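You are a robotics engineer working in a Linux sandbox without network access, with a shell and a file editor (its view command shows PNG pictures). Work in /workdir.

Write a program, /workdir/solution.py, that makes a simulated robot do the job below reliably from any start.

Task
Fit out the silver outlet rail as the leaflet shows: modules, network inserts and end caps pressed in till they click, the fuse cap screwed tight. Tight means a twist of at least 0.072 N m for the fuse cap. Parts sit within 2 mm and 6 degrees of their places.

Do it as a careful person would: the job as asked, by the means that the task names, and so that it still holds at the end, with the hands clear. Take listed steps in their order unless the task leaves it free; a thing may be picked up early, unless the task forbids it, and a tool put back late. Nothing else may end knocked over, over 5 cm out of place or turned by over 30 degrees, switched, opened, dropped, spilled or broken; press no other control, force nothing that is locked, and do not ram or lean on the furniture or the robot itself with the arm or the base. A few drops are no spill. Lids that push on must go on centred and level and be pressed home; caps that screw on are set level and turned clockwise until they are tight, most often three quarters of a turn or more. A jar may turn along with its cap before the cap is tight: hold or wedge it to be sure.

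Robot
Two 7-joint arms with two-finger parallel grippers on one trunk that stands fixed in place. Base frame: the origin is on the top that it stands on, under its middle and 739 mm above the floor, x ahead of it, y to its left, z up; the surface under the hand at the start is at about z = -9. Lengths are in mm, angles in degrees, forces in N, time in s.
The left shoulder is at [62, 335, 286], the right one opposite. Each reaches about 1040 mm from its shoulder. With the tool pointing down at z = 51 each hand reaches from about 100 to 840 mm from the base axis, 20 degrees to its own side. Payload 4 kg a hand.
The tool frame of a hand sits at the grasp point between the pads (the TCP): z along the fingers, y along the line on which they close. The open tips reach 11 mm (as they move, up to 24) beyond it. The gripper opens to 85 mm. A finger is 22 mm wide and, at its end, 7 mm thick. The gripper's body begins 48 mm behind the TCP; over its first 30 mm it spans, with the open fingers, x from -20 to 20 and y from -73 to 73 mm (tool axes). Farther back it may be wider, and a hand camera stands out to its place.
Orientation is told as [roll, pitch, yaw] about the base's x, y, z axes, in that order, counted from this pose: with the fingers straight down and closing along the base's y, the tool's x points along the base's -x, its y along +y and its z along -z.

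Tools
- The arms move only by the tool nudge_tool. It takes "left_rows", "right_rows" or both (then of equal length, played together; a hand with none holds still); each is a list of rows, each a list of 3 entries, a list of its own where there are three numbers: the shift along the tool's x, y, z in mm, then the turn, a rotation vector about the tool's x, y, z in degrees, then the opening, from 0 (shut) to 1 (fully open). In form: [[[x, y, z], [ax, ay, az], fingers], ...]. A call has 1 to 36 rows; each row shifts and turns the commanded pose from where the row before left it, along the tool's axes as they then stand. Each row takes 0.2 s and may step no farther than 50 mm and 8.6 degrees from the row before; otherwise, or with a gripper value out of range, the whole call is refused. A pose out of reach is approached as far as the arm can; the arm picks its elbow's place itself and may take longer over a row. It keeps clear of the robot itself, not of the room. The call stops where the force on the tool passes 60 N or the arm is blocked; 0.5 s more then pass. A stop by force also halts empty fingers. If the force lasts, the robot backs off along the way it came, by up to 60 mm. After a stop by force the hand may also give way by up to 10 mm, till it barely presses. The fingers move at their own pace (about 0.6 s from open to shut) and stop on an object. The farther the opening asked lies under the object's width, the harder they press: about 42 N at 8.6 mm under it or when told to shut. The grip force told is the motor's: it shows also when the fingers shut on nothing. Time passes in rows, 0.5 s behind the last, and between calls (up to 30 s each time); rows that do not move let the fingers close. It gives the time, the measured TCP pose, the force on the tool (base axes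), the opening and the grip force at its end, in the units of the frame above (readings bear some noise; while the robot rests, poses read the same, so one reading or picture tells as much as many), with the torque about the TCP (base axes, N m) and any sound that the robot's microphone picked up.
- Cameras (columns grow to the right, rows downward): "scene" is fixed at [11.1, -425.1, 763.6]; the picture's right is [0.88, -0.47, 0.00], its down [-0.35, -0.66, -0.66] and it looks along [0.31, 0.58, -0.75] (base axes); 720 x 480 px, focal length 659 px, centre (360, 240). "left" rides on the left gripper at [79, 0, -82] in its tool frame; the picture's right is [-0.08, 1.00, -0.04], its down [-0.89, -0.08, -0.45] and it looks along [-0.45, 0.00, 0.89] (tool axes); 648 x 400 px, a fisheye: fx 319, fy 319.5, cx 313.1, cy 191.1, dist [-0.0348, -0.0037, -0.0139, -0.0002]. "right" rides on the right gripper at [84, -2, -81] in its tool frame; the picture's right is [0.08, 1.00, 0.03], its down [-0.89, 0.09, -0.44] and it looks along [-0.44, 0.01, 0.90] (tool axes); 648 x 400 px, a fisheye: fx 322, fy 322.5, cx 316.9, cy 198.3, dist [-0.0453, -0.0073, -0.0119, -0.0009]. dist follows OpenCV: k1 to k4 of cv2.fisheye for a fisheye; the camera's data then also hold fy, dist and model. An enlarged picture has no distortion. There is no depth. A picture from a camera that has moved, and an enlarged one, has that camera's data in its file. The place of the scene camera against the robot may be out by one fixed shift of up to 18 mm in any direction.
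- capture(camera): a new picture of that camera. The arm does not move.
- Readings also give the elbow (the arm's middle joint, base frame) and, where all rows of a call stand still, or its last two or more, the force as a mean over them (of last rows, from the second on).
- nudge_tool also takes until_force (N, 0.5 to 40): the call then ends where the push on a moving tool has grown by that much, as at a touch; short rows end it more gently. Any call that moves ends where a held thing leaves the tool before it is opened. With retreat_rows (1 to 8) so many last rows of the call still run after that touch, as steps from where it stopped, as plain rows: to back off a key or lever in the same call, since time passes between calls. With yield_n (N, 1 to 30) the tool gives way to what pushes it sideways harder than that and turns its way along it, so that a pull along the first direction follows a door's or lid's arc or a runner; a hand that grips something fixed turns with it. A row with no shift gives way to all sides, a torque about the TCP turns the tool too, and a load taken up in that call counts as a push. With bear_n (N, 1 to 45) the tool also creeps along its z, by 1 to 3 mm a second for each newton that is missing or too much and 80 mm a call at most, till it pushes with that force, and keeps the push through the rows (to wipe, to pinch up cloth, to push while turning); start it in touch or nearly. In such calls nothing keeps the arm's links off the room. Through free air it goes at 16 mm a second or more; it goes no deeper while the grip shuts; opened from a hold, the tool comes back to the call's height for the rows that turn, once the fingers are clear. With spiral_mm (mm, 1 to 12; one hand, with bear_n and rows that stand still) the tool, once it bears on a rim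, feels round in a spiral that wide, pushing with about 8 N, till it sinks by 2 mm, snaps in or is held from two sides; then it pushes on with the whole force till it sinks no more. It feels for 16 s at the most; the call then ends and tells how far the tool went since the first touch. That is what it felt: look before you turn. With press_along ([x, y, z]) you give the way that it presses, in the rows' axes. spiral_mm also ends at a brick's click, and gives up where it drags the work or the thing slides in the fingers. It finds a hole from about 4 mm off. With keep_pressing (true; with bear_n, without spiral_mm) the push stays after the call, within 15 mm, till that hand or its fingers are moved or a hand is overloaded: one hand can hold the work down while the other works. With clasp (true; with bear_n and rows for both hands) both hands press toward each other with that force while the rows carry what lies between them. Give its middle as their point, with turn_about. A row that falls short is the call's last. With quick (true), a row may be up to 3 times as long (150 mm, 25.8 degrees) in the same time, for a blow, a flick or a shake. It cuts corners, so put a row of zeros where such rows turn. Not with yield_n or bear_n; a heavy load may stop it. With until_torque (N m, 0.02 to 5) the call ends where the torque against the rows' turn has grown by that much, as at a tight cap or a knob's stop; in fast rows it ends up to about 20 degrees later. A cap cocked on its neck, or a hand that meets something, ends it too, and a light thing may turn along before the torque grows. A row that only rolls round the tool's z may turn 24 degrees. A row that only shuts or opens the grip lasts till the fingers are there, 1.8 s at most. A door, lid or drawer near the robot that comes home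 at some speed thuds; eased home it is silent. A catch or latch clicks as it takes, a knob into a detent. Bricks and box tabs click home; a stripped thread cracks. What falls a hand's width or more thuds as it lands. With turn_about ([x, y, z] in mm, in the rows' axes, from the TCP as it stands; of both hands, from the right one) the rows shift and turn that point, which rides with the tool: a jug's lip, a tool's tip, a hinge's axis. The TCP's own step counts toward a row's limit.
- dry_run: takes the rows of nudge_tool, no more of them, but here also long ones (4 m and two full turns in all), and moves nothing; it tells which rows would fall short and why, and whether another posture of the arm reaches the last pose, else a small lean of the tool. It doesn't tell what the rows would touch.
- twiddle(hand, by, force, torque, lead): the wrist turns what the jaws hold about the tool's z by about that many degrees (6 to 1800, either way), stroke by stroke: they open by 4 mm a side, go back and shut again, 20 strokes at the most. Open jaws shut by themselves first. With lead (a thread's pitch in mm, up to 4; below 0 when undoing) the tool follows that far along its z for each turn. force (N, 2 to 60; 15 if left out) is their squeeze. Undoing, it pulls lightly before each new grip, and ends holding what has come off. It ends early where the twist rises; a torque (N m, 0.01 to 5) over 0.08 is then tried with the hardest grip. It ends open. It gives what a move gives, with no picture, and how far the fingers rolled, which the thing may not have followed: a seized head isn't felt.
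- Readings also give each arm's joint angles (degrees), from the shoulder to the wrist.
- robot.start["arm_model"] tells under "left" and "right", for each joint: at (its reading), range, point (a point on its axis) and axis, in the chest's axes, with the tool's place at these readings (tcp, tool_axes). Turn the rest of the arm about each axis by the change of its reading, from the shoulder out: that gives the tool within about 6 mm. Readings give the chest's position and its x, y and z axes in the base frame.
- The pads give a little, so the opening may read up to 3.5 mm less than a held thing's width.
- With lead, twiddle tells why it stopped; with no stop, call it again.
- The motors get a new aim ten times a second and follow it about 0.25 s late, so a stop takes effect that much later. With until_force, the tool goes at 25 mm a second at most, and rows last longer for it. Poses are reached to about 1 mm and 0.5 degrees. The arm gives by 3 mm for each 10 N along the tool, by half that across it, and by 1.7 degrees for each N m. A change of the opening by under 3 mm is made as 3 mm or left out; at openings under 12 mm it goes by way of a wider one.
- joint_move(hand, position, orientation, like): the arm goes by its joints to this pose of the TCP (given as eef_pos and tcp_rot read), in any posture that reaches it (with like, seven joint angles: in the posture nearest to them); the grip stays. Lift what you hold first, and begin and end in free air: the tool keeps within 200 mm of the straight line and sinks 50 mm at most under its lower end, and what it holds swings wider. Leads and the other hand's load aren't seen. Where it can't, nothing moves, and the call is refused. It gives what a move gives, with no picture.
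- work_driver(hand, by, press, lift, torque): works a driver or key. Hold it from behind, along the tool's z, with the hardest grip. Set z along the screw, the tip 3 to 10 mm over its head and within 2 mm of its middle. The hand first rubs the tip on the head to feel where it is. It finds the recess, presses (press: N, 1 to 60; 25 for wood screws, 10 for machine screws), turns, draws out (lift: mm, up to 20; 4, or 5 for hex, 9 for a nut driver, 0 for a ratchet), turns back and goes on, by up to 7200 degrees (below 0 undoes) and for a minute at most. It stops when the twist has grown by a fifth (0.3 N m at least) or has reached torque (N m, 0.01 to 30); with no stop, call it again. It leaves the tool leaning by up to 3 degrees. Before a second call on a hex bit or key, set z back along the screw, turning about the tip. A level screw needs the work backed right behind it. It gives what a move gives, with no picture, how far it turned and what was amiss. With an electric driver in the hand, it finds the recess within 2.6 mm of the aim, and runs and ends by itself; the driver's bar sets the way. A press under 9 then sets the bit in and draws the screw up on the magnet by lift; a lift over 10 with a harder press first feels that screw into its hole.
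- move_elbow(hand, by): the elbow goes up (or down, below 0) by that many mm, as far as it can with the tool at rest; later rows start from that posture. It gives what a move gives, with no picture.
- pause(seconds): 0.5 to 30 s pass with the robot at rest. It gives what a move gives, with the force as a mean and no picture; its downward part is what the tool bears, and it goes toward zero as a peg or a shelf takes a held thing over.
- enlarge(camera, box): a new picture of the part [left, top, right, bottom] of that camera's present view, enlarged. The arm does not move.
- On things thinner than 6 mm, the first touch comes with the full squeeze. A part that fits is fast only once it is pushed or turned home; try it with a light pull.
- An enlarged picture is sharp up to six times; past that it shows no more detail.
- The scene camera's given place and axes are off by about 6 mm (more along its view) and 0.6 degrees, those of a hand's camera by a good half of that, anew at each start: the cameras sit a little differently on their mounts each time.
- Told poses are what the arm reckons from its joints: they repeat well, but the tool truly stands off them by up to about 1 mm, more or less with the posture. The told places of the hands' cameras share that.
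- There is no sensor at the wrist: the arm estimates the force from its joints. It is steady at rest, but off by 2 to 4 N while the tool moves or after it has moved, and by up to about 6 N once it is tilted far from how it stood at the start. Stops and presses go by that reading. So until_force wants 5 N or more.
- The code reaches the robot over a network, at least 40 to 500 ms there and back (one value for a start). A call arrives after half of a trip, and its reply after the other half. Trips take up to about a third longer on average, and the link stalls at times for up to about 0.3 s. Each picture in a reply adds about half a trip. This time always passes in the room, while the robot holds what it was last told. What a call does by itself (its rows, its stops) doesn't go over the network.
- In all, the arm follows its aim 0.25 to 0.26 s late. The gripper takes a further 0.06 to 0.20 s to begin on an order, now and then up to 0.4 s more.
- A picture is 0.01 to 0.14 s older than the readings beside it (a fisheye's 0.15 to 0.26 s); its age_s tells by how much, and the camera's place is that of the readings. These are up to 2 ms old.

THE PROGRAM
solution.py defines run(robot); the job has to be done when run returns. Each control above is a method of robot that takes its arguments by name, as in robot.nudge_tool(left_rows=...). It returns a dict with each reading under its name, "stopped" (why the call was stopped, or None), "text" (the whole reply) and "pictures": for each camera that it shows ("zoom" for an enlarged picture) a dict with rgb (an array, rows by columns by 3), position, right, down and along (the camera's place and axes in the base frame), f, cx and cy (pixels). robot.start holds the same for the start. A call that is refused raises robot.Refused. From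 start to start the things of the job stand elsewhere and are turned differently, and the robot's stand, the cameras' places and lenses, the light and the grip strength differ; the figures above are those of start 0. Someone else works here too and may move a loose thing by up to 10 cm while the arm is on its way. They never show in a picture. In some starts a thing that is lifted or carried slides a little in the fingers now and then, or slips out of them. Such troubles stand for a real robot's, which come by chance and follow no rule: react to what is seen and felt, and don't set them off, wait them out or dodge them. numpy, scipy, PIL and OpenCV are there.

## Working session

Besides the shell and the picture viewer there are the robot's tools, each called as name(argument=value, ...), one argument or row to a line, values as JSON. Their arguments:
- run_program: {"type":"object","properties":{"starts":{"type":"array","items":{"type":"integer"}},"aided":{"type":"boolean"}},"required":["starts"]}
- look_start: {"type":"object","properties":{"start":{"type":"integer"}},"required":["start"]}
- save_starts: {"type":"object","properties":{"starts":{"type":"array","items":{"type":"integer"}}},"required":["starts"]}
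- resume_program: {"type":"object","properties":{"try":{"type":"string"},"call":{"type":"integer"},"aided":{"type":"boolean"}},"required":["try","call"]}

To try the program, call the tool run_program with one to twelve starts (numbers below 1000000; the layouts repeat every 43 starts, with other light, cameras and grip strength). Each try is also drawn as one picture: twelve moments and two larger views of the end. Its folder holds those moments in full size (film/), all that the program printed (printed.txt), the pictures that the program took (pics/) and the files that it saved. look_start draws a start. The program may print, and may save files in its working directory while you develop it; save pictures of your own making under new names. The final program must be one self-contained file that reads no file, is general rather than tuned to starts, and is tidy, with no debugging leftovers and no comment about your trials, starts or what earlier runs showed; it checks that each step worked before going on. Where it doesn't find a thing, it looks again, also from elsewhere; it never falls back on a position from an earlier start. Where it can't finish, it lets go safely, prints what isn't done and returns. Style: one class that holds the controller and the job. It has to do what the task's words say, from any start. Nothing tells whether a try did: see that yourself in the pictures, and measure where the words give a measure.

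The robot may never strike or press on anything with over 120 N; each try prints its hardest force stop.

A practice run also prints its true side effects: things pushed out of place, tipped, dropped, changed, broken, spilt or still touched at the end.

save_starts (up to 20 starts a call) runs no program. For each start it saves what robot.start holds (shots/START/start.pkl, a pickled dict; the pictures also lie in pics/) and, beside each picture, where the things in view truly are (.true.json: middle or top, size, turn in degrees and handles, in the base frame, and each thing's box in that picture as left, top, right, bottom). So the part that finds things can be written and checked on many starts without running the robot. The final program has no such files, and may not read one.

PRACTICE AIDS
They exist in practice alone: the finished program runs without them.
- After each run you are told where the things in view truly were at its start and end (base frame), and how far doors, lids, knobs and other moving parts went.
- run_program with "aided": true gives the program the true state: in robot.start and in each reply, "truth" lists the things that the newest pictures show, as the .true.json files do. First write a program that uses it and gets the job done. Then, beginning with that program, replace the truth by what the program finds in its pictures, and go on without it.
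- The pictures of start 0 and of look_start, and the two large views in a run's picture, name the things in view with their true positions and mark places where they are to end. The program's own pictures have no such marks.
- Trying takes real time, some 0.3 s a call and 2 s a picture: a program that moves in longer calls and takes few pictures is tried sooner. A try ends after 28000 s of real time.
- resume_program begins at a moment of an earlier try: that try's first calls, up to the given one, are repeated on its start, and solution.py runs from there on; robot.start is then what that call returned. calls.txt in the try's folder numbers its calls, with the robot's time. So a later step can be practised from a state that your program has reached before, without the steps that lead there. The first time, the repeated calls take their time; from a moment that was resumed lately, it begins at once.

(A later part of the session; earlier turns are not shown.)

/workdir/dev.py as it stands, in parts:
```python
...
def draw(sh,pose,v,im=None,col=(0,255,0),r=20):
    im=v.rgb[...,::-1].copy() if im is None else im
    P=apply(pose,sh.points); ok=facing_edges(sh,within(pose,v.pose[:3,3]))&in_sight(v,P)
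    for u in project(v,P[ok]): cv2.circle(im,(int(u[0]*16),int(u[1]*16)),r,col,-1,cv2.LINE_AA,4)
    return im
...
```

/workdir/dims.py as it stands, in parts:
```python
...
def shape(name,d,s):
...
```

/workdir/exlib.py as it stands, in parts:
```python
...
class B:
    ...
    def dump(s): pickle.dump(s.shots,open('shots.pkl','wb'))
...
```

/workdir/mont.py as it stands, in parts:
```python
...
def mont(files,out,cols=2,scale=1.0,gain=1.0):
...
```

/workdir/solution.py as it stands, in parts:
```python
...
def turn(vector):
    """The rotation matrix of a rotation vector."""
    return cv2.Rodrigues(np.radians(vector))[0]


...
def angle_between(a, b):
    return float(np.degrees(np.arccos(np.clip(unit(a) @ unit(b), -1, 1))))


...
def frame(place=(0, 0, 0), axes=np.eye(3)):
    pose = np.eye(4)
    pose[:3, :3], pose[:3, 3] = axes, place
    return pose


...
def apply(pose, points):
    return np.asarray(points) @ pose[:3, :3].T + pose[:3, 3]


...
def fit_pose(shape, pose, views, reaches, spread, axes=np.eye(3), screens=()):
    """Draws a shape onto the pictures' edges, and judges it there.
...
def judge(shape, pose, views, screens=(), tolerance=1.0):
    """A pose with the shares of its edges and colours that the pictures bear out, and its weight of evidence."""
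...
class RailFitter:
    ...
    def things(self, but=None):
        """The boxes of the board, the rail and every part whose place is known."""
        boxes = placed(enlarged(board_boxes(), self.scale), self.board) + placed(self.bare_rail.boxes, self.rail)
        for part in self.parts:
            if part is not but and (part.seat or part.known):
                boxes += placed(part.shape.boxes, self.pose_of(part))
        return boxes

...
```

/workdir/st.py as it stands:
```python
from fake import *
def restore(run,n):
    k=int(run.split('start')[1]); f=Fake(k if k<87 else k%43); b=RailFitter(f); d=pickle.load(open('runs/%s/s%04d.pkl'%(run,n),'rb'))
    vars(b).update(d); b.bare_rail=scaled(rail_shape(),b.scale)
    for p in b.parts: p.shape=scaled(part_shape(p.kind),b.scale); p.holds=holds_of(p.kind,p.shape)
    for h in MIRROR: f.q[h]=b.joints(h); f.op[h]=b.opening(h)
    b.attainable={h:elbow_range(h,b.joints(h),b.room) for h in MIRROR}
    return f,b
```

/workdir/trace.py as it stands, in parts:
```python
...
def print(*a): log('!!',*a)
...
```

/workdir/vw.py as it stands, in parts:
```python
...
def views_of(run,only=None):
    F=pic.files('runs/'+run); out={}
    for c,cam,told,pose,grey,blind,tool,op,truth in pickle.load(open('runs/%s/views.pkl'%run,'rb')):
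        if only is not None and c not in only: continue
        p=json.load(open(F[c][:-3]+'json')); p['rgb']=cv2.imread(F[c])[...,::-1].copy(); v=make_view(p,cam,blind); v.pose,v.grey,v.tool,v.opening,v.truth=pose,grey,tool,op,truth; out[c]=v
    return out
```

View /tmp/a.png

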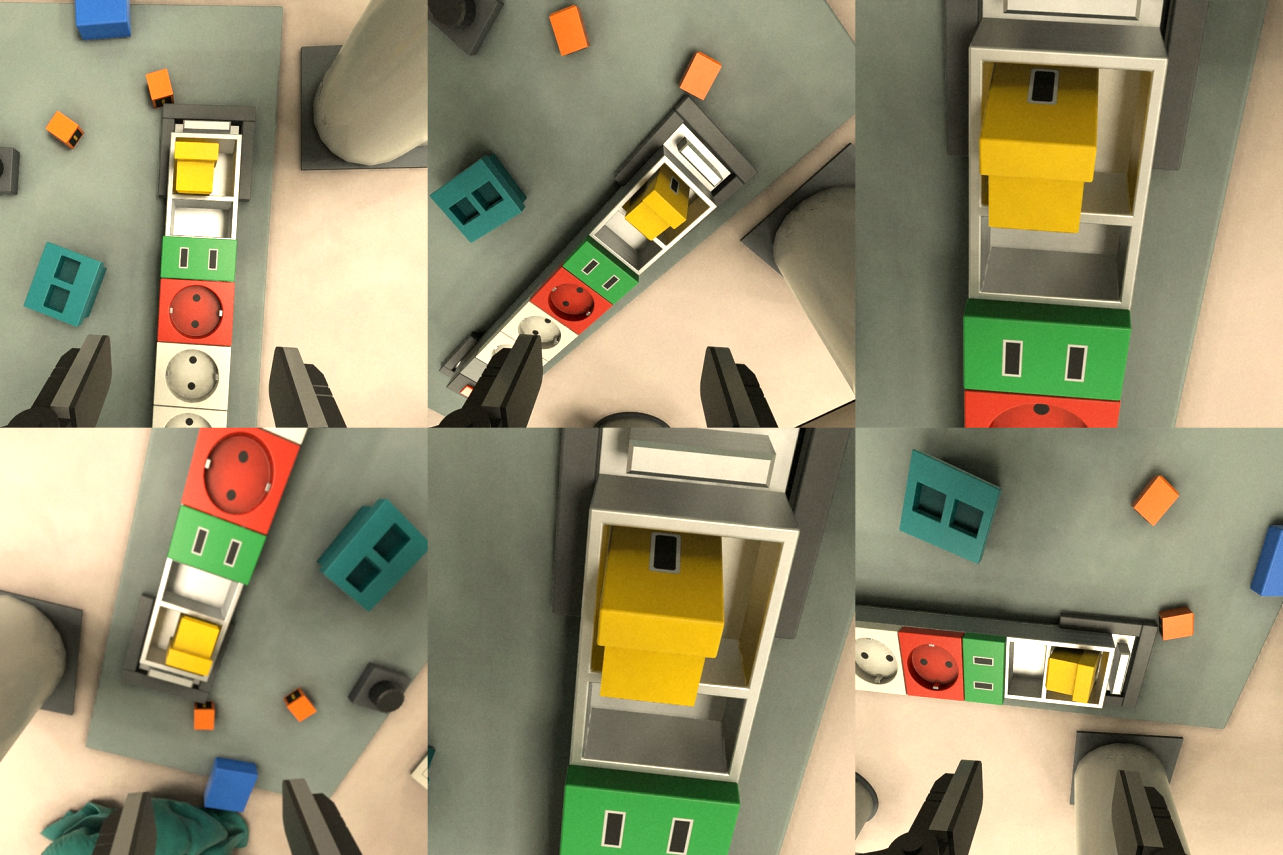

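```bash
cd /workdir && cat src/c_vision.py src/c_vision2.py; cat t_sp.py vw.py
```

```text
# ---------------------------------------------------------------------------------------------
# Seeing: shapes are searched for by their edges, fitted to them, and judged by edges and colours.
# ---------------------------------------------------------------------------------------------

def make_view(picture, camera=None, blind=()):
    """A picture with its camera's pose and the boxes that block its sight."""
    axes = Rotation.from_matrix(np.column_stack([picture[key] for key in ('right', 'down', 'along')]))
    told = frame(picture['position'], axes.as_matrix())
    return Record(rgb=picture['rgb'], camera=camera, told=told, pose=told, blind=list(blind), cache={},
                  grey=np.float32([80, 78, 70]), focal=np.array([picture['f'], picture.get('fy', picture['f'])]),
                  centre=np.array([picture['cx'], picture['cy']]) - 0.5, bend=picture.get('dist'))


def project(view, points):
    local = within(view.pose, points)
    if view.bend is None:
        return view.centre + view.focal * local[..., :2] / np.maximum(local[..., 2:], 1.0)
    angle = np.arctan2(np.linalg.norm(local[..., :2], axis=-1, keepdims=True), local[..., 2:]).clip(0, 1.3)
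    bent = angle * (1 + sum(k * angle ** (2 * i + 2) for i, k in enumerate(view.bend)))
    return view.centre + view.focal * unit(local[..., :2]) * bent


def in_sight(view, points, screens=()):
    """Which points lie in the picture with nothing known in front of them."""
    pixels, eye = project(view, points), view.pose[:3, 3]
    seen = ((pixels > 3) & (pixels < np.array(view.rgb.shape[1::-1]) - 4)).all(1)
    seen &= unit(points - eye) @ view.pose[:3, 2] > 0.55
    return seen & ~hidden(view.blind, points, eye) & ~hidden(screens, points, eye, -0.3)


def values_at(image, pixels):
    """The image's values at a two-dimensional array of pixel places."""
    return cv2.remap(image, np.float32(pixels), None, cv2.INTER_LINEAR, borderMode=cv2.BORDER_REPLICATE)


def sample(view, blur, pixels):
    """Values of the blurred picture in logarithmic brightness, so that edges count alike in light and shade."""
    level = max(0, round(2 * np.log2(blur / 0.8)))
    stride = 2 ** max(0, (level - 1) // 2)
    if level not in view.cache:
        blurred = cv2.GaussianBlur(np.float32(view.rgb), (0, 0), 0.8 * 2 ** (level / 2))[::stride, ::stride]
        view.cache[level] = np.uint16(np.log(blurred + 40) * 10000)
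    return values_at(view.cache[level], pixels / stride) * np.float32(1e-4)


def facing_edges(shape, eye):
    """Which of a shape's edge points an eye (in the shape's frame) can see."""
    marks = (shape.normals[:, 0] == shape.normals[:, 1]).all(1, keepdims=True)
    front = np.einsum('ijk,ik->ij', shape.normals, unit(eye - shape.points)) > np.where(marks, 0.25, 0.02)
    seen = np.where(shape.smooth, front[:, 0] != front[:, 1], front.any(1))
    return seen & ~hidden(shape.cores, shape.points, eye, -0.4)


def find_edges(shape, pose, view, reach, screens=()):
    """Looks across each visible edge of a shape, up to reach mm, for the edge in the picture.

    Gives the points, the directions in space in which they were tested, how far along these the
    picture's edges lie, how clear those are (0 to 1) and what length each point stands for.
    """
    eye = view.pose[:3, 3]
    points = apply(pose, shape.points)
    seen = facing_edges(shape, within(pose, eye)) & in_sight(view, points, screens)
    if seen.sum() < 4:
        return None
    points, tangents = points[seen], shape.tangents[seen] @ pose[:3, :3].T
    across = np.cross(unit(points - eye), tangents)
    lengths = shape.lengths[seen] * np.linalg.norm(across, axis=1)
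    across, normals = unit(across), shape.normals[seen] @ pose[:3, :3].T
    outward = normals.sum(1)
    creases = (np.einsum('ijk,ik->ij', normals, eye - points) > 0).all(1, keepdims=True)
    bulge = np.where(creases, unit(outward), across * np.sign((across * outward).sum(1, keepdims=True)))
    points = points + shape.radii[seen, None] * (bulge - outward)
    pixels = project(view, points)
    per_mm, along = project(view, points + across) - pixels, project(view, points + tangents) - pixels
    zoom = float(np.median(np.linalg.norm(per_mm, axis=1)))
    step = max(reach / 10, 0.5 / zoom)
    count = int(np.ceil(reach / step)) + 2
    offsets = np.arange(-count, count + 1) * step
    blur = max(0.8, 0.8 * step * zoom)
    line = pixels[:, None] + per_mm[:, None] * offsets[:, None]
    strips = [sample(view, blur, line + along[:, None] * aside) for aside in (-1, -0.5, 0, 0.5, 1)]
    profile = np.mean(strips, 0)
    change = profile[:, 2:] - profile[:, :-2]
    rising = (shape.bright[seen] @ pose[:3, :3].T * across).sum(1, keepdims=True)
    slope = np.linalg.norm(change, axis=2) / (2 * step * zoom) * (rising * change.sum(2) >= 0)
    skew = np.linalg.norm(strips[3] - strips[1], axis=2)[:, 1:-1]
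    strength = slope * np.hypot(blur, 0.9) * 2.5
    peaks = (slope[:, 1:-1] >= slope[:, :-2]) & (slope[:, 1:-1] > slope[:, 2:])
    clear = np.maximum(strength - skew, 0)[:, 1:-1]
    clear = peaks * clear ** 2 / (clear ** 2 + 0.1 ** 2)
    best = (clear * np.exp(-(offsets[2:-2] / reach) ** 2)).argmax(1)
    rows = np.arange(len(points))
    before, at, after = (slope[rows, best + i] for i in range(3))
    gaps = offsets[best + 2] + step * np.clip(0.5 * (after - before) / (2 * at - before - after + 1e-9), -1, 1)
    return Record(points=points, across=across, gaps=gaps, clear=clear[rows, best], lengths=lengths,
                  zoom=zoom, seen=seen)


def solve_robustly(blocks, founds, tolerance, spread, drift):
    """The step that best closes the found gaps, outliers aside; each unknown's spread draws it back."""
    step = np.zeros(len(spread))
    if not blocks:
        return step
    matrix, gaps = np.vstack(blocks), np.concatenate([found.gaps for found in founds])
    weights = np.concatenate([found.clear * found.lengths for found in founds])
    stiffness = 1 / np.square(spread)
    for width in (3, 2, 1, 1):
        trust = weights / (1 + ((gaps - matrix @ step) / (tolerance * width)) ** 2) ** 2 / (3 * tolerance) ** 2
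        step = np.linalg.solve((matrix.T * trust) @ matrix + np.diag(stiffness),
                               (matrix.T * trust) @ gaps - stiffness * drift)
    return step


def motion_rows(found, pivot, axes=np.eye(3)):
    """How the found gaps close with a shift (mm) and a turn (degrees) about a pivot."""
    return np.hstack([found.across @ axes, np.radians(np.cross(found.points - pivot, found.across)) @ axes])


def moved(pose, step, pivot):
    spin = turn(step[3:6])
    return frame(pivot + step[:3] + spin @ (pose[:3, 3] - pivot), spin @ pose[:3, :3])


def fit_pose(shape, pose, views, reaches, spread, axes=np.eye(3), screens=()):
    """Draws a shape onto the pictures' edges, and judges it there.

    spread tells how far it may well be off along and about the given axes. Each camera may be
    a little off too.
    """
    size = 6 + 3 * len(views)
    spread = np.concatenate([spread, np.full(size - 6, 0.3 if len(views) > 1 else 0.001)])
    drift, basis = np.zeros(size), np.kron(np.eye(2), axes)
    slack = drift[6:].reshape(-1, 3)
    for reach in reaches:
        pivot = apply(pose, shape.middle)
        blocks, founds = [], []
        for i, view in enumerate(views):
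            found = find_edges(shape, shifted(pose, slack[i]), view, reach, screens)
            if found:
                block = np.zeros((len(found.gaps), size))
                block[:, :6] = motion_rows(found, pivot, axes)
                block[:, 6 + 3 * i:9 + 3 * i] = found.across
                blocks.append(block)
                founds.append(found)
        step = solve_robustly(blocks, founds, reach / 3, spread, drift)
        drift += step
        pose = moved(pose, basis @ step[:6], pivot)
    eased = [Record(**{**vars(view), 'pose': shifted(view.pose, -shift)}) for view, shift in zip(views, slack)]
    return judge(shape, pose, eased, screens, reaches[-1])


def calibrate(shape, pose, scale, views, reaches, doubt):
    """Fits a level shape's pose and size together with how each camera sits off its told place.

    doubt is how many mm the shape's height may be off. Corrects the views' poses, and gives the
    shape's pose, its size and the cameras' corrections.
    """
    mounts = {view.camera: inverse(view.told) @ view.pose for view in views}
    columns = {camera: slice(7 + 6 * i, 13 + 6 * i) for i, camera in enumerate(mounts)}
    first = 7 + 6 * len(mounts)
    spread = np.array([30, 30, doubt, 0.03, 0.03, 3, 0.05] + [3, 3, 5, 0.4, 0.4, 0.4] * len(mounts)
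                      + [0.3] * 3 * len(views))
    drift = np.zeros(len(spread))
    slack = drift[first:].reshape(-1, 3)
    for camera, mount in mounts.items():
        drift[columns[camera]] = *mount[:3, 3], *turn_of(mount[:3, :3])
    for reach in reaches:
        blocks, founds = [], []
        for i, view in enumerate(views):
            found = find_edges(scaled(shape, scale), shifted(pose, slack[i]), view, reach)
            if found:
                block = np.zeros((len(found.gaps), len(spread)))
                block[:, :6] = motion_rows(found, pose[:3, 3])
                block[:, 6] = ((found.points - pose[:3, 3]) * found.across).sum(1)
                block[:, columns[view.camera]] = -motion_rows(found, view.pose[:3, 3], view.pose[:3, :3])
                block[:, first + 3 * i:first + 3 * i + 3] = found.across
                blocks.append(block)
                founds.append(found)
        step = solve_robustly(blocks, founds, reach / 3, spread, drift)
        drift += step
        pose, scale = moved(pose, step, pose[:3, 3]), scale * (1 + step[6])
        for camera, column in columns.items():
            mounts[camera] = mounts[camera] @ frame(step[column][:3], turn(step[column][3:]))
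        for view in views:
            view.pose = view.told @ mounts[view.camera]
    return pose, scale, mounts


def edge_match(shape, pose, views, tolerance, screens=()):
    """The length of a shape's edges that the pictures bear out, and the length that they ought to show."""
    shown, due = 0.0, 0.0
    for view in views:
        found = find_edges(shape, pose, view, 2 * tolerance, screens)
        if found:
            shown += found.lengths @ (found.clear * np.exp(-(found.gaps / tolerance) ** 2))
            due += found.lengths.sum()
    return shown, due


def colour_scores(view, samples, shade=0.0):
    """How well samples of a smoothed picture match each colour, measured against the board's grey."""
    red, green, blue = np.moveaxis(np.maximum(np.exp(samples) - 40, 0) / view.grey, -1, 0)
    warm, fresh, peak = red - (green + blue) / 2, 0.866 * (green - blue), np.maximum(np.maximum(red, green), blue)
    hue, brightness = np.degrees(np.arctan2(fresh, warm)), np.log(peak + 0.1) + shade
    vivid = np.clip(np.hypot(warm, fresh) / (peak + 0.15) * 7 - 0.8, 0, 1)
    scores = [vivid * np.exp(-np.square(np.square(((hue - middle + 180) % 360 - 180) / width)))
              for middle, width in HUES.values()]
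    return scores + [(1 - vivid) * np.exp(-np.square((brightness - brightness.clip(*span)) / 0.25))
                     for span in SHADES.values()]


def colour_match(shape, pose, views, screens=()):
    """The area of a shape's faces that shows in the right colour, and the area that ought to."""
    shown, due = 0.0, 0.0
    points, normals = apply(pose, shape.spots), shape.facing @ pose[:3, :3].T
    for view in views:
        eye = view.pose[:3, 3]
        areas = shape.patch * (normals * unit(eye - points)).sum(1)
        seen = (areas > 0.15 * shape.patch) & in_sight(view, points, screens)
        seen &= ~hidden(shape.cores, shape.spots, within(pose, eye), -0.4)
        if seen.any():
            samples = sample(view, 0.8, project(view, points[seen])[None])[0]
            scores = np.array(colour_scores(view, samples, 0.55 * (1 - normals[seen, 2].clip(0, 1))))
            shown += areas[seen] @ scores[shape.colours[seen], np.arange(seen.sum())]
            due += areas[seen].sum()
    return shown, due


def slot_doubt(shape, pose, views, screens=()):
    """What speaks against an end cap's pose: a sharp step across its top, or none across its slotted underside."""
    doubt = 0.0
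    grid = np.stack(np.meshgrid(np.arange(-6, 6.1, 0.5), np.arange(-15, 16, 2), [0]), -1)[:, :, 0]
    for view, sense in itertools.product(views, (-1, 1)):
        points = apply(pose, grid + (1 + sense) * shape.middle)
        facing = sense * pose[:3, 2] @ unit(view.pose[:3, 3] - points.mean((0, 1)))
        if facing > 0.2 and in_sight(view, points[::3, ::6].reshape(-1, 3), screens).all():
            profile = np.median(sample(view, 0.8, project(view, points)).mean(2), 0)
            step = np.ptp(profile[3:] - profile[:-3])
            doubt += 120 * (facing - 0.15) * np.clip(sense * (step - 0.11) / 0.08, 0, 1)
    return doubt


def judge(shape, pose, views, screens=(), tolerance=1.0):
    """A pose with the shares of its edges and colours that the pictures bear out, and its weight of evidence."""
    edges, edges_due = edge_match(shape, pose, views, tolerance, screens)
    faces, faces_due = colour_match(shape, pose, views, screens)
    doubt = slot_doubt(shape, pose, views, screens) if shape.slotted else 0.0
    edge_share, colour_share = edges / (edges_due + 10), faces / (faces_due + 10)
    return Record(pose=pose, edges=edge_share, colours=colour_share, credible=edge_share > 0.45 and colour_share > 0.5,
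                  weight=edges - 0.4 * edges_due + 0.15 * (faces - 0.7 * faces_due) - doubt)
def make_area(views, corners, margin, cell, known=()):
    """A grid over the bench that spans some points, for a search in what the views show beside known boxes."""
    low, high = np.min(corners, 0)[:2] - margin, np.max(corners, 0)[:2] + margin
    grid = np.stack(np.meshgrid(*(np.arange(a, b, cell) for a, b in zip(low, high)), [0.0], indexing='ij'), -1)
    masks = [np.ones(view.rgb.shape[:2], np.float32) for view in views]
    for (view, mask), (middle, half) in itertools.product(zip(views, masks), known):
        outline = apply(middle, CORNERS * (half + 1.5))
        if within(view.pose, outline)[:, 2].min() > 10:
            cv2.fillConvexPoly(mask, cv2.convexHull(np.int32(project(view, outline))), 0)
    return Record(views=views, masks=masks, grid=np.float32(grid[:, :, 0]), cell=cell, layers={})


def evidence(area, height):
    """Maps of the area at a height: what speaks for an edge in each of eight directions, and for each colour."""
    level = round(height / (2 * area.cell))
    if level not in area.layers:
        points = area.grid + Z * level * 2 * area.cell
        coarse = points[2::5, 2::5]
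        maps = np.zeros((8 + len(COLOURS), *points.shape[:2]), np.float32)
        cover = np.full(points.shape[:2], 0.4, np.float32)
        for view, mask in zip(area.views, area.masks):
            seen = in_sight(view, coarse.reshape(-1, 3)).reshape(coarse.shape[:2])
            if seen.any():
                distance = np.median(np.linalg.norm(coarse[seen] - view.pose[:3, 3], axis=1))
                seen = cv2.resize(np.float32(seen), points.shape[1::-1])
                rows, columns = (slice(indices.min(), indices.max() + 1) for indices in np.nonzero(seen))
                pixels = project(view, points[rows, columns])
                flat = sample(view, 0.6 * area.cell * view.focal[0] / distance, pixels)
                seen = seen[rows, columns] * values_at(mask, pixels)
                maps[:, rows, columns] += seen * np.array(edge_maps(flat) + colour_scores(view, flat))
                cover[rows, columns] += seen
        area.layers[level] = np.int8(100 * maps / cover)
    return area.layers[level]


def edge_maps(image):
    dx, dy = cv2.Sobel(image, -1, 0, 1) / 3, cv2.Sobel(image, -1, 1, 0) / 3
    xx, yy, xy = ((a * b) @ np.ones(3, np.float32) for a, b in ((dx, dx), (dy, dy), (dx, dy)))
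    squares = [np.maximum(float(np.cos(angle)) * (yy - xx) - float(np.sin(angle)) * 2 * xy - (xx + yy) / 2, 0)
               for angle in np.arange(8) * np.pi / 4]
    return [square / (square + 0.1 ** 2) - 0.25 for square in squares]


def search(shape, poses, area, colour_share, count=1, detail=40):
    """Slides a shape over an area in each of some poses. Gives the best places as (score, pose)."""
    rim = int(max(np.abs(apply(pose, shape.points)[:, :2]).max() for pose in poses) / area.cell) + 2
    places = area.grid[rim:-rim, rim:-rim]
    rows, columns = places.shape[:2]
    best, which = np.full((rows, columns), -9, np.float32), np.zeros((rows, columns), int)

    def mean_map(points, channels, most):
        total = np.zeros(best.shape, np.int16)
        chosen = np.linspace(0, len(points) - 1, most).astype(int)
        for point, channel in zip(points[chosen], channels[chosen]):
            i, j = rim + round(point[0] / area.cell), rim + round(point[1] / area.cell)
            total += evidence(area, point[2])[channel, i:i + rows, j:j + columns]
        return total / np.float32(100 * most)

    for index, pose in enumerate(poses):
        above, tangents = within(pose, Z * 1e5), shape.tangents @ pose[:3, :3].T
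        edges = facing_edges(shape, above) & (np.abs(tangents[:, 2]) < 0.9)
        directions = np.round(np.arctan2(tangents[:, 1], tangents[:, 0]) * 8 / np.pi).astype(int) % 8
        score = mean_map(apply(pose, shape.points[edges]), directions[edges], detail)
        if colour_share:
            spots = (shape.facing @ pose[2, :3] > 0.5) & ~hidden(shape.cores, shape.spots, above, -0.4)
            score += colour_share * mean_map(apply(pose, shape.spots[spots]), 8 + shape.colours[spots], detail // 2)
        which[score > best] = index
        best = np.maximum(best, score)
    peaks = sorted(zip(*np.nonzero(best >= cv2.dilate(best, np.ones((9, 9))))), key=lambda at: -best[at])
    return [(float(best[at]), shifted(poses[which[at]], places[at])) for at in peaks[:count]]


def board_guesses(view):
    """Poses and sizes that the board may have, by one picture of the whole bench."""
    shape, area = board_shape(), make_area([view], [[180, -300], [440, 240]], 330, 4)
    poses = [yawed(yaw) for yaw in np.arange(-130, -49, 2)]
    found = [(score, pose, scale) for scale in np.arange(0.9, 1.11, 0.02)
             for score, pose in search(scaled(shape, scale), poses, area, 0, 3, 130)]
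    guesses = []
    for _, pose, scale in sorted(found, key=lambda guess: -guess[0]):
        if all(apart(pose, other)[0] > 20 for other, _ in guesses):
            guesses.append((pose, scale))
    return guesses[:5]


def find_board(views, guesses):
    """Fits each guess. Gives how well the best one shows (0 to 1), its pose, its size and the cameras' corrections."""
    shape, results = board_shape(), []
    for pose, scale in guesses:
        copies = [Record(**vars(view)) for view in views]
        pose, scale, mounts = calibrate(shape, pose, scale, copies, [16, 14, 12, 9, 7, 5, 4, 3], 5)
        shown, due = edge_match(scaled(shape, scale), pose, copies, 2)
        results.append((shown / (due + 500), pose, scale, mounts))
    return max(results, key=lambda result: result[0])


def find_leaflet(views, board, known):
    """The leaflet that leans behind the board: how well it shows (0 to 1) and its pose."""
    shape, results = leaflet_shape(), []
    area = make_area(views, apply(board, [[x, y, 0] for x in (-160, 160) for y in (130, 250)]), 230, 3, known)
    area.grid[..., 2] = board[2, 3] - 3
    poses = [frame(axes=board[:3, :3] @ turn(Z * yaw) @ turn(X * 58)) for yaw in np.arange(-12, 12.1, 1.5)]
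    for _, pose in search(shape, poses, area, 0, 8, 130):
        pose = fit_pose(shape, pose, views, [8, 6, 4, 3, 2, 2], [8, 8, 2, 2, 0.2, 2], board[:3, :3], known).pose
        shown, due = edge_match(shape, pose, views, 1.5, known)
        results.append((shown / (due + 300), pose))
    return max(results, key=lambda result: result[0])


def read_order(view, leaflet):
    """How plainly the leaflet's view from above reads (0 to 1), and the modules that it shows in the bays."""
    def samples(points):
        return sample(view, 1.2, project(view, apply(leaflet, PLAN_ON_LEAFLET + points * PLAN_SCALE)))

    kinds, readings = [*PITCHES, 'white'], []
    paper = np.median(samples(np.linspace([-150, -50, 0], [150, -50, 0])[None]), (0, 1))
    lit = Record(grey=(np.exp(paper) - 40) / 2.3)
    fields = np.array([[[x + dx, y, 0] for dx in (-7, 0, 7) for y in (-21, -18, 18, 21)]
                       for x in [x for x, _ in BAYS] + list(TONGUES)])
    misfit = np.array([[PITCHES[kind] != pitch for kind in kinds] for _, pitch in BAYS])
    for shift in itertools.product(range(-36, 37, 3), (-4, 0, 4), [0]):
        scores = np.mean(colour_scores(lit, samples(fields + shift)), 2).T
        table = scores[:len(BAYS), [COLOURS.index(kind) for kind in kinds]] - 9 * misfit
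        bays, chosen = linear_sum_assignment(table, maximize=True)
        clarity = np.mean([*table[bays, chosen], *scores[len(BAYS):, COLOURS.index('blue')]])
        readings.append((clarity, [kinds[index] for index in chosen]))
    return max(readings)


def lying_poses(shape):
    """Groups of the poses in which a part can lie on level ground."""
    sweeps = (90, 360, 0, 90) if shape.round else (180, 360, 360, 180)
    return [[yawed(yaw) @ rest for yaw in range(first, first + 90, 10)]
            for rest, sweep in zip(resting_poses(shape), sweeps) for first in range(0, sweep, 90)]


def tumbled_poses(shape):
    """Groups of the poses in which a part can end up when it falls on other things."""
    turns = [turn(Z * yaw) @ turn(Y * tilt) @ turn(Z * spin) for tilt in range(0, 181, 30)
             for yaw in np.linspace(0, 360, 1 + int(15 * np.sin(np.radians(tilt))), endpoint=False)
             for spin in ([0] if shape.round else range(0, 180, 18))]
    return [[frame(Z * height, axes) @ frame(-shape.middle) for axes in turns[first::3]]
            for height in range(12, 70, 11) for first in range(3)]


def sightings(shape, groups, views, area, others):
    """The ways in which a part may well lie in an area, clear of other things' boxes, the likeliest first."""
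    def is_clear(pose):
        return np.mean(distance_to(others, apply(pose, 0.6 * shape.spots + 0.4 * shape.middle)) < 0) < 0.5

    def fitted(pose):
        middle = apply(pose, shape.middle)
        return fit_pose(shape, pose, [view for view in views if in_sight(view, middle[None])[0]],
                        [5, 4, 3, 2, 1.5, 1], [4, 4, 4, 8, 8, 10],
                        screens=[other for other in others if distance_to([other], middle) < 80])

    def ranked(found):
        return sorted((sighting for sighting in found if sighting.credible and is_clear(sighting.pose)),
                      key=lambda sighting: -sighting.weight)

    guesses, tried = [], []
    for poses in groups:
        guesses += [guess for guess in search(shape, poses, area, 0.5, 12) if is_clear(guess[1])][:4]
    guesses.sort(key=lambda guess: -guess[0])
    for score, pose in guesses:
        crowd = sum(differing(shape, pose, other)[0] < 20 for other in tried)
        if score > max(0.25, guesses[0][0] - 0.25) and len(tried) < 24 and crowd < max(8, len(groups) - 4):
            tried.append(pose)
    found = ranked(map(fitted, tried))
    return ranked(found + [fitted(pose) for best in found[:1] for pose in look_alikes(shape, best.pose)])


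def likeliest(shape, pose, fitted, doubt, ways=4):
    """The fit of a part's pose, unless that of a look-alike has more weight, by more than the doubt."""
    alikes = look_alikes(shape, pose)[:ways]
    fits = [fitted(alike) for alike in alikes]
    best = max(range(len(fits)), key=lambda index: fits[index].weight)
    if best:
        fits[0] = max(fits[0], fitted(fits[best].pose @ inverse(alikes[best]) @ pose), key=lambda fit: fit.weight)
    return fits[best if fits[best].weight > fits[0].weight + doubt else 0]
from st import *
from vw import views_of
run,n,calls=sys.argv[1],int(sys.argv[2]),list(map(int,sys.argv[3:]))
f,b=restore(run,n); V=[v for c,v in views_of(run,range(calls[0],calls[1]+1)).items()]; V[0].grey=np.float32([90,88,74])
p=[p for p in b.parts if not(p.known or p.seat)]; aim=apply(p[0].pose,p[0].shape.middle)*[1,1,0]+b.board[2,3]*Z
for v in V: j=b.resight(p[0],[v]); print(j.edges,j.colours)
b.spot(V,[aim],210); print([(q.kind,q.known,apply(q.pose,q.shape.middle)) for q in p])
mont([draw(p[0].shape,p[0].pose,v,r=8) for v in V],'/tmp/a.png',2,0.8)
from dev import *
import json,pic,re
def kind_of(name):
    if 'end cap' in name: return 'end cap'
    if 'insert' in name: return 'insert'
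    if name=='fuse cap': return name
    if 'module' in name: return name.split()[0]
def views_of(run,only=None):
    F=pic.files('runs/'+run); out={}
    for c,cam,told,pose,grey,blind,tool,op,truth in pickle.load(open('runs/%s/views.pkl'%run,'rb')):
        if only is not None and c not in only: continue
        p=json.load(open(F[c][:-3]+'json')); p['rgb']=cv2.imread(F[c])[...,::-1].copy(); v=make_view(p,cam,blind); v.pose,v.grey,v.tool,v.opening,v.truth=pose,grey,tool,op,truth; out[c]=v
    return out
```

```bash
cd /workdir && cat > t_tum.py <<'E'
from st import *
from vw import views_of
import solution as S
run='039_start229'
f,b=restore(run,220); A=views_of(run,range(220,470)); print(list(A))
p=[p for p in b.parts if p.kind=='yellow'][0]
V=[A[k] for k in (222,224,239,253,263,325,334)]
others=b.things(p)
res=[]
for tilt in (40,55,70,85):
  for h in (25,35,45):
    for dy in (-8,0,8):
      ax=b.rail[:3,:3]
      for sg in (1,-1):
        R=ax@turn(Y*tilt*sg)@turn(Z*90)
        pose=frame([203,-272+dy,b.board[2,3]+h],R)@frame(-p.shape.middle)
        j=fit_pose(p.shape,pose,V,[7,5,4,3,2,1.5,1],[4,4,4,8,8,10],screens=others); res.append(j)
res.sort(key=lambda j:-j.weight)
for j in res[:4]: print(j.edges,j.colours,j.weight,apply(j.pose,p.shape.middle),angle_between(Z,j.pose[:3,2]))
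T=res[0].pose; pickle.dump(T,open('/tmp/T.pkl','wb'))
for k,v in A.items():
    j=judge(p.shape,T,[v],others); print(k,'%.2f %.2f %d'%(j.edges,j.colours,j.weight),end='; ')
mont([draw(p.shape,T,v,r=8) for v in V[:6]],'/tmp/a.png',3,0.66)
E
python t_tum.py 2>&1 | tail -12
```

```text
[222, 224, 232, 239, 247, 249, 253, 257, 263, 270, 272, 281, 290, 292, 294, 302, 313, 315, 317, 319, 325, 328, 332, 334, 341, 343, 345, 350, 352, 355, 364, 368, 379, 386, 390, 392, 397, 405, 431, 439, 441, 449, 463]
0.864818969042354 0.9980421670918947 1079.6679028467595 [ 201.52 -272.44   32.74] 78.57019071219597
0.8641213332693358 0.9980440200327538 1078.3497465336695 [ 201.51 -272.54   32.8 ] 78.28046459787588
0.8658835285049147 0.9980239291903872 1076.551680897405 [ 201.52 -272.45   32.7 ] 78.54225577021144
0.8623912015498424 0.9980431999707123 1075.427313464646 [ 201.5  -272.52   32.74] 78.33470628267591
222 0.57 0.99 80; 224 0.68 0.99 118; 232 0.81 0.99 157; 239 0.81 0.99 144; 247 0.64 0.99 110; 249 0.76 0.99 130; 253 0.72 0.99 122; 257 0.44 0.95 51; 263 0.82 0.99 164; 270 0.70 0.99 120; 272 0.52 0.99 69; 281 0.74 0.99 136; 290 0.51 0.99 80; 292 0.58 0.95 31; 294 0.45 0.99 59; 302 0.77 0.99 136; 313 0.81 0.99 172; 315 0.64 0.99 106; 317 0.77 0.99 143; 319 0.52 0.99 80; 325 0.79 0.99 141; 328 0.81 0.99 149; 332 0.83 0.99 143; 334 0.81 0.99 146; 341 0.83 0.99 151; 343 0.52 0.99 69; 345 0.58 0.99 89; 350 0.62 0.99 109; 352 0.53 0.99 79; 355 0.67 0.99 102; 364 0.63 0.99 92; 368 0.85 0.99 166; 379 0.49 0.99 67; 386 0.47 0.99 63; 390 0.59 0.99 94; 392 0.63 0.99 111; 397 0.60 0.99 90; 405 0.67 0.99 109; 431 0.62 0.99 104; 439 0.79 0.99 147; 441 0.79 0.99 154; 449 0.51 0.99 76; 463 0.72 0.99 126; 
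```

View /tmp/a.png

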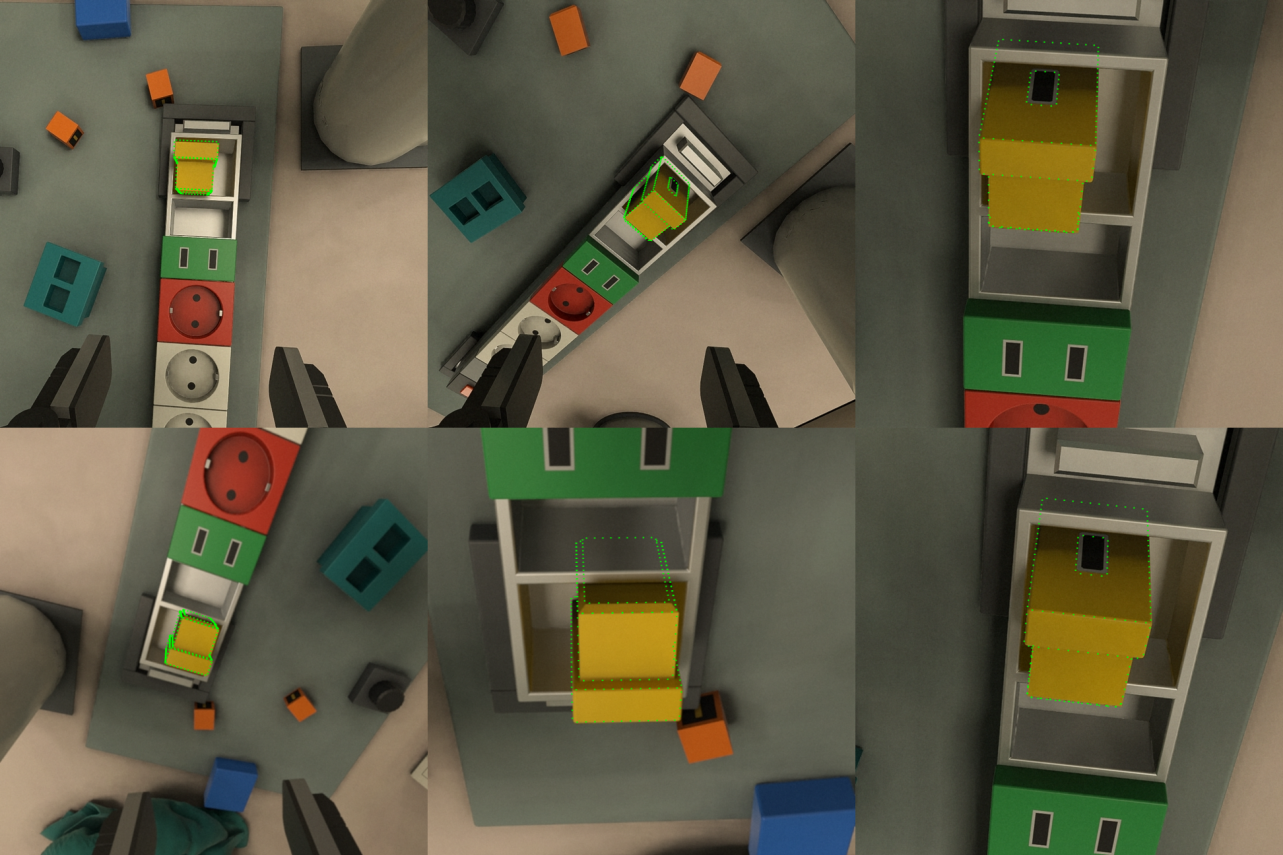

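```bash
cd /workdir && cat src/b_shapes.py; grep -n "def distance_to" -A12 src/a_geometry.py; grep -n "def hidden" -A16 src/a_geometry.py
```

```text
# ---------------------------------------------------------------------------------------------
# The kit's shapes, at size 1. A part stands on z = 0 as it does in the rail, x along the rail.
# ---------------------------------------------------------------------------------------------

HUES = {'red': (1, 21), 'rocker': (13, 21), 'orange': (25, 21), 'brass': (43, 21), 'yellow': (48, 19),
        'green': (130, 30), 'teal': (184, 25), 'blue': (221, 23)}
SHADES = {'white': (0.6, 1.5), 'silver': (0.3, 1.5), 'grey': (0.05, 0.35), 'black': (-2.0, -0.3)}
COLOURS = [*HUES, *SHADES]
DARK = ('black', 'grey', 'fuse cap')
BOARD_TINT = np.float32([1.06, 1, 1])
PITCHES = {'black': 30, 'grey': 30, 'white': 45, 'red': 45, 'green': 30, 'yellow': 30, 'teal': 45}
HOSTS = {'fuse cap': 'grey', 'insert': 'teal'}
BAYS = [(-135, 30), (-105, 30), (-67.5, 45), (-22.5, 45), (22.5, 45), (60, 30), (90, 30), (127.5, 45)]
TONGUES = (-161.8, 161.8)
RAIL_ON_BOARD = np.array([0.0, -75.0, 0.0])
PLAN_ON_LEAFLET, PLAN_SCALE = np.array([134.0, 44.5, 0.0]), 0.357
BOARD_THICKNESS, RAIL_HEIGHT, MODULE_HEIGHT, MODULE_BODY = 6.0, 34.0, 33.0, 22.3


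def oblong(width, depth, x=0.0, y=0.0):
    return np.array([[1, 1], [-1, 1], [-1, -1], [1, -1]]) * [width / 2, depth / 2] + [x, y]


def disc(diameter, x=0.0, y=0.0):
    angles = np.linspace(0, 2 * np.pi, 24, endpoint=False)
    return np.stack([np.cos(angles), np.sin(angles)], 1) * diameter / 2 + [x, y]


def make_shape(solids, marks=(), spacing=2.5, rounding=0.0):
    """Sample points along a thing's edges and on its faces, and the boxes that it fills.

    A solid is (colour, lower outline, its height, upper outline, its height). A mark is an
    opening or a print on a face: (colour, outline, height, 1 if it looks up or else -1).
    A silver top is known to be brighter than what lies beside it. rounding is the edges' radius.
    """
    edges, faces, boxes, cores = [], [], [], []

    def ring(outline, height):
        return np.column_stack([outline, np.full(len(outline), height)])

    def steps(length):
        count = max(1, round(length / spacing))
        return (np.arange(count) + 0.5) / count

    def add_edge(a, b, one, other, smooth=False, bright=0):
        length, tangent = np.linalg.norm(b - a), unit(b - a)
        rest = [*tangent, *one, *other, *np.cross(Z, tangent) * bright, smooth, length / len(steps(length)),
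                rounding * (abs(one @ other) < 0.1)]
        edges.extend([*(a + (b - a) * t), *rest] for t in steps(length))

    def inside(outline, point):
        return cv2.pointPolygonTest(np.float32(outline), (float(point[0]), float(point[1])), True)

    def add_face(colour, outline, height, normal, skipped):
        low, size = outline.min(0), np.ptp(outline, axis=0)
        for u, v in itertools.product(steps(size[0]), steps(size[1])):
            point = low + size * [u, v]
            if inside(outline, point) > 0.8 and all(
                    inside(mark[1], point) < -0.8 for mark in skipped if abs(mark[2] - height) < 1):
                faces.append([*point, height, *normal, COLOURS.index(colour)])

    for colour, lower, foot, upper, top in solids:
        low, high = ring(lower, foot), ring(upper, top)
        sides = unit(np.cross(np.roll(low, -1, 0) - low, high - low))
        for i, side in enumerate(sides):
            j = (i + 1) % len(sides)
            add_edge(low[i], low[j], side, -Z)
            add_edge(high[i], high[j], side, Z, bright=colour == 'silver')
            if top - foot > 3.5:
                add_edge(low[i], high[i], side, sides[i - 1], len(sides) > 4)
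                for u, v in itertools.product(steps(np.linalg.norm(low[j] - low[i])), steps(top - foot)):
                    point = low[i] + (low[j] - low[i]) * u + (high[i] - low[i]) * v
                    faces.append([*point, *side, COLOURS.index(colour)])
        add_face(colour, lower, foot, -Z, marks)
        add_face(colour, upper, top, Z, marks)
        corners = np.vstack([low, high])
        boxes.append(box(corners.min(0), corners.max(0)))
        narrow = np.minimum(np.ptp(low, axis=0), np.ptp(high, axis=0))[:2] / 2
        for share in ([1, 1],) if len(sides) == 4 else ([0.92, 0.38], [0.7, 0.7], [0.38, 0.92]):
            cores.append((boxes[-1][0], np.append(narrow * share, boxes[-1][1][2])))
    for index, (colour, outline, height, facing) in enumerate(marks):
        corners = ring(outline, height)
        for a, b in zip(corners, np.roll(corners, -1, 0)):
            add_edge(a, b, Z * facing, Z * facing, bright=-(colour == 'silver'))
        if colour:
            add_face(colour, outline, height, Z * facing, marks[index + 1:])

    edges, faces = np.array(edges, float), np.array(faces, float)
    faces = faces[distance_to(cores, faces[:, :3] + faces[:, 3:6] * 0.6) > 0]
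    low, high = edges[:, :3].min(0), edges[:, :3].max(0)
    return Record(points=edges[:, :3], tangents=edges[:, 3:6], normals=edges[:, 6:12].reshape(-1, 2, 3),
                  bright=edges[:, 12:15], smooth=edges[:, 15] > 0, lengths=edges[:, 16], radii=edges[:, 17],
                  spots=faces[:, :3], facing=faces[:, 3:6], colours=faces[:, 6].astype(int), boxes=boxes,
                  cores=cores, patch=spacing ** 2, round=len(solids[0][1]) > 4, middle=(low + high) / 2,
                  radius=float(np.linalg.norm(high - low)) / 2, slotted=any(mark[3] < 0 for mark in marks),
                  corners=np.vstack([ring(*pair) for solid in solids for pair in (solid[1:3], solid[3:5])]))


def prism(colour, outline, foot, top):
    return colour, outline, foot, outline, top


def tapered(colour, width, depth, chamfer, top):
    """A block with chamfered lower edges."""
    return [(colour, oblong(width - 2 * chamfer, depth - 2 * chamfer), 0, oblong(width, depth), chamfer),
            prism(colour, oblong(width, depth), chamfer, top)]


def part_shape(kind):
    """An end cap, an insert, the fuse cap, or the module of that colour."""
    if kind == 'end cap':
        return make_shape([prism('blue', oblong(18.4, 52), 0, 40.9)], [(None, oblong(9.6, 38.4), 0, -1)], 2.5, 1.6)
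    if kind == 'insert':
        port = [('black', oblong(12, 13), 21.5, 1), (None, oblong(7.5, 2.6), 21.5, 1)]
        return make_shape(tapered('orange', 15, 17, 1.2, 21.5), port, 1.8)
    if kind == 'fuse cap':
        return make_shape([prism('brass', disc(9.1), 0, 11.7), prism('black', disc(23), 11.7, 26.7)], (), 2, 0.9)
    solids = tapered(kind, PITCHES[kind] - 4.8, 43.3, 1.85, MODULE_BODY)
    solids.append(prism(kind, oblong(PITCHES[kind] - 0.8, 51.7), MODULE_BODY, MODULE_HEIGHT))
    if kind == 'black':
        solids.append(prism('rocker', oblong(14, 26), MODULE_HEIGHT, 36))
    marks = {'black': [], 'grey': [(None, disc(10.4))], 'white': [(None, disc(37.8))], 'red': [('red', disc(37.8))],
             'green': [(None, oblong(13.7, 6.2, 0, y)) for y in (-10.35, 10.35)], 'yellow': [(None, oblong(7.9, 17.6))],
             'teal': [(None, oblong(15.8, 17.7, 0, y)) for y in (-11.5, 11.5)]}[kind]
    return make_shape(solids, [(colour, outline, MODULE_HEIGHT, 1) for colour, outline in marks])


def rail_shape(y=0.0, beside=(), spacing=3.5):
    """The rail with its bays and the two tongues that take the end caps."""
    solids = [prism('silver', oblong(303.8, 51.4, 0, y), 0, RAIL_HEIGHT), *beside]
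    for x in TONGUES:
        solids += [prism('silver', oblong(8, 36, x, y), 3, 23.1),
                   ('silver', oblong(8, 36, x, y), 23.1, oblong(5.6, 33.6, x, y), 24.3)]
    bays = [('silver', oblong(pitch - 3.8, 44.6, x, y), RAIL_HEIGHT, 1) for x, pitch in BAYS]
    return make_shape(solids, bays, spacing)


def board_shape():
    """The board, whose top is at z = 0, with the rail on it."""
    return rail_shape(RAIL_ON_BOARD[1], [prism('grey', oblong(540, 260), -BOARD_THICKNESS, 0)], 9)


def board_boxes():
    """The board itself, the fuse cap's stand and the rail's two holders."""
    spans = [([-270, -130, -BOARD_THICKNESS], [270, 130, 0]), ([107, 82, 0], [143, 118, 12])]
    return [box(*span) for span in spans + [([110 * side, -112, 0], [182 * side, -38, 12]) for side in (-1, 1)]]


def leaflet_shape():
    """The sheet's lowest row of panels, from the middle of its lower edge, with the rail as seen from above."""
    prints = [oblong(134.3, 88, x, 51) for x in (-134.3, 134.3)] + [oblong(122, 18.4, *PLAN_ON_LEAFLET[:2])]
    sheet = prism('white', oblong(420, 95, 0, 47.5), -3, 0)
    return make_shape([sheet], [(None, outline, 0, 1) for outline in prints], 8)


def enlarged(boxes, factor):
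    return [(frame(middle[:3, 3] * factor), half * factor) for middle, half in boxes]


def scaled(shape, factor):
    larger = Record(**vars(shape))
    for name in ('points', 'lengths', 'spots', 'middle', 'radius', 'corners'):
        setattr(larger, name, getattr(shape, name) * factor)
    larger.boxes, larger.cores = enlarged(shape.boxes, factor), enlarged(shape.cores, factor)
    return larger


def joined(shape, additions):
    """A shape with others added to it, each at its place."""
    whole = Record(**vars(shape))
    for other, place in additions:
        for name in ('points', 'tangents', 'normals', 'bright', 'smooth', 'lengths', 'radii', 'spots', 'facing',
                     'colours'):
            added = getattr(other, name) + place if name in ('points', 'spots') else getattr(other, name)
            setattr(whole, name, np.concatenate([getattr(whole, name), added]))
        whole.boxes = whole.boxes + placed(other.boxes, frame(place))
        whole.cores = whole.cores + placed(other.cores, frame(place))
    return whole


def seats_for(order, scale):
    """The leaflet's steps: the kind of part, its place on the rail, the heights above that place at which
    it enters and at which it stands by itself, and how far aside it keeps on its way down to there."""
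    top = RAIL_HEIGHT + MODULE_HEIGHT - MODULE_BODY
    along = {kind: x for kind, (x, _) in zip(order, BAYS)}
    steps = [(kind, [x, 0, RAIL_HEIGHT - MODULE_BODY], MODULE_BODY, 9, 0) for kind, (x, _) in zip(order, BAYS)]
    steps.append(('fuse cap', [along['grey'], 0, top - 9.7], 9.7, 4, 0))
    steps += [('insert', [along['teal'], y, top - 11], 11, 5.5, 0) for y in (-11.5, 11.5)]
    steps += [('end cap', [x, 0, 3], 21.3, 9, 2.5 * np.sign(x)) for x in TONGUES]
    return [Record(kind=kind, place=np.multiply(place, scale), entry=entry * scale, stand=stand * scale,
                   aside=X * aside, done=False, presses=0) for kind, place, entry, stand, aside in steps]


def resting_poses(shape):
    """A part as it rests over the origin: upright, on either side, and upside down."""
    planes = ConvexHull(shape.corners - shape.middle).equations
    poses = []
    for down in (-Z, X, Y, Z):
        plane = planes[np.argmax(planes[:, :3] @ down / -planes[:, 3])]
        axes = DOWN if down[2] > 0 else align(plane[:3], -Z)
        poses.append(frame(-plane[3] * Z - axes @ shape.middle, axes))
    return poses


def levelled(shape, pose):
    """A part's pose made to rest flat, or None if it is too far from that."""
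    up, ups = pose[2, :3], [rest[2, :3] for rest in resting_poses(shape)]
    ups = [turn(Z * spin) @ other for other in ups
           for spin in ([heading(up) - heading(other)] if shape.round else [0, 180])]
    spin = turn_of(align(pose[:3, :3] @ max(ups, key=lambda other: other @ up), Z))
    return moved(pose, np.append(np.zeros(3), spin), apply(pose, shape.middle)) if np.linalg.norm(spin) < 6 else None


def quarters_off(pose):
    """How many quarter turns a part is from upright."""
    return round(angle_between(pose[:3, 2], Z) / 90)


def equivalents(shape, pose):
    """The poses in which a part is the same as in this one."""
    return [pose @ yawed(yaw) for yaw in range(0, 360, 30 if shape.round else 180)]


def rests_at(shape, spot, quarters):
    """The ways in which a part can rest on a spot, so many quarter turns from upright: each with its equivalents."""
    rests = resting_poses(shape)
    sweep = 360 if quarters == 1 else 30 if shape.round else 180
    return [equivalents(shape, shifted(yawed(yaw) @ rest, spot)) for yaw in range(0, sweep, 30)
            for rest in (rests[:1], rests[1:2 if shape.round else 3], rests[3:])[quarters]]


def look_alikes(shape, pose):
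    """A pose of a part, and those in which it has nearly the same outline."""
    sides = np.ptp(shape.corners, axis=0)
    squarish = not shape.round and abs(sides[0] / sides[1] - 1) < 0.2
    return [pose @ frame(shape.middle, flip @ turn(Z * yaw)) @ frame(-shape.middle)
            for yaw in ((0, 90) if squarish else (0,)) for flip in (np.eye(3), DOWN)]


def differing(shape, a, b):
    """The distance and the angle between two poses of a part, which is alike when turned half round."""
    angle = angle_between(a[:3, 2], b[:3, 2]) if shape.round else min(
        apart(a @ yawed(yaw), b)[1] for yaw in (0, 180))
    return float(np.linalg.norm(apply(a, shape.middle) - apply(b, shape.middle))), angle
97:def distance_to(boxes, points):
98-    """Each point's distance from the nearest box, below zero inside one."""
99-    poses, halves = (np.array(column, np.float32) for column in zip(*boxes))
100-    axes = poses[:, :3, :3].transpose(2, 0, 1)
101-    local = axes @ np.float32(points).reshape(-1, 3).T - (axes * poses[:, :3, 3]).sum(2, keepdims=True)
102-    out = np.abs(local) - halves.T[..., None]
103-    gaps = np.sqrt(np.square(np.maximum(out, 0)).sum(0)) + np.minimum(out.max(0), 0)
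104-    return gaps.min(0).reshape(np.shape(points)[:-1])
105-
106-
107-def hidden(boxes, points, eye, grow=0.0):
108-    """Which points have a box between them and the eye."""
109-    covered = np.zeros(len(points), bool)
107:def hidden(boxes, points, eye, grow=0.0):
108-    """Which points have a box between them and the eye."""
109-    covered = np.zeros(len(points), bool)
110-    for middle, half in boxes:
111-        start = within(middle, eye)
112-        way = within(middle, points) - start + 1e-9
113-        one, other = (-half - grow - start) / way, (half + grow - start) / way
114-        enters, leaves = np.minimum(one, other).max(1), np.maximum(one, other).min(1)
115-        covered |= (enters < leaves) & (enters < 1) & (leaves > 0)
116-    return covered
117-
118-
119-def least_gaps(ones, others, shifts, enough=6.0):
120-    """For each shift of some boxes, their least gap from other boxes: below zero where they overlap."""
121-    a, b = np.array([one[0] for one in ones])[:, None], np.array([other[0] for other in others])[None]
122-    half_a, half_b = np.array([one[1] for one in ones])[:, None], np.array([other[1] for other in others])[None]
123-    axes_a, axes_b = np.broadcast_arrays(a[..., :3, :3].swapaxes(2, 3), b[..., :3, :3].swapaxes(2, 3))
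```

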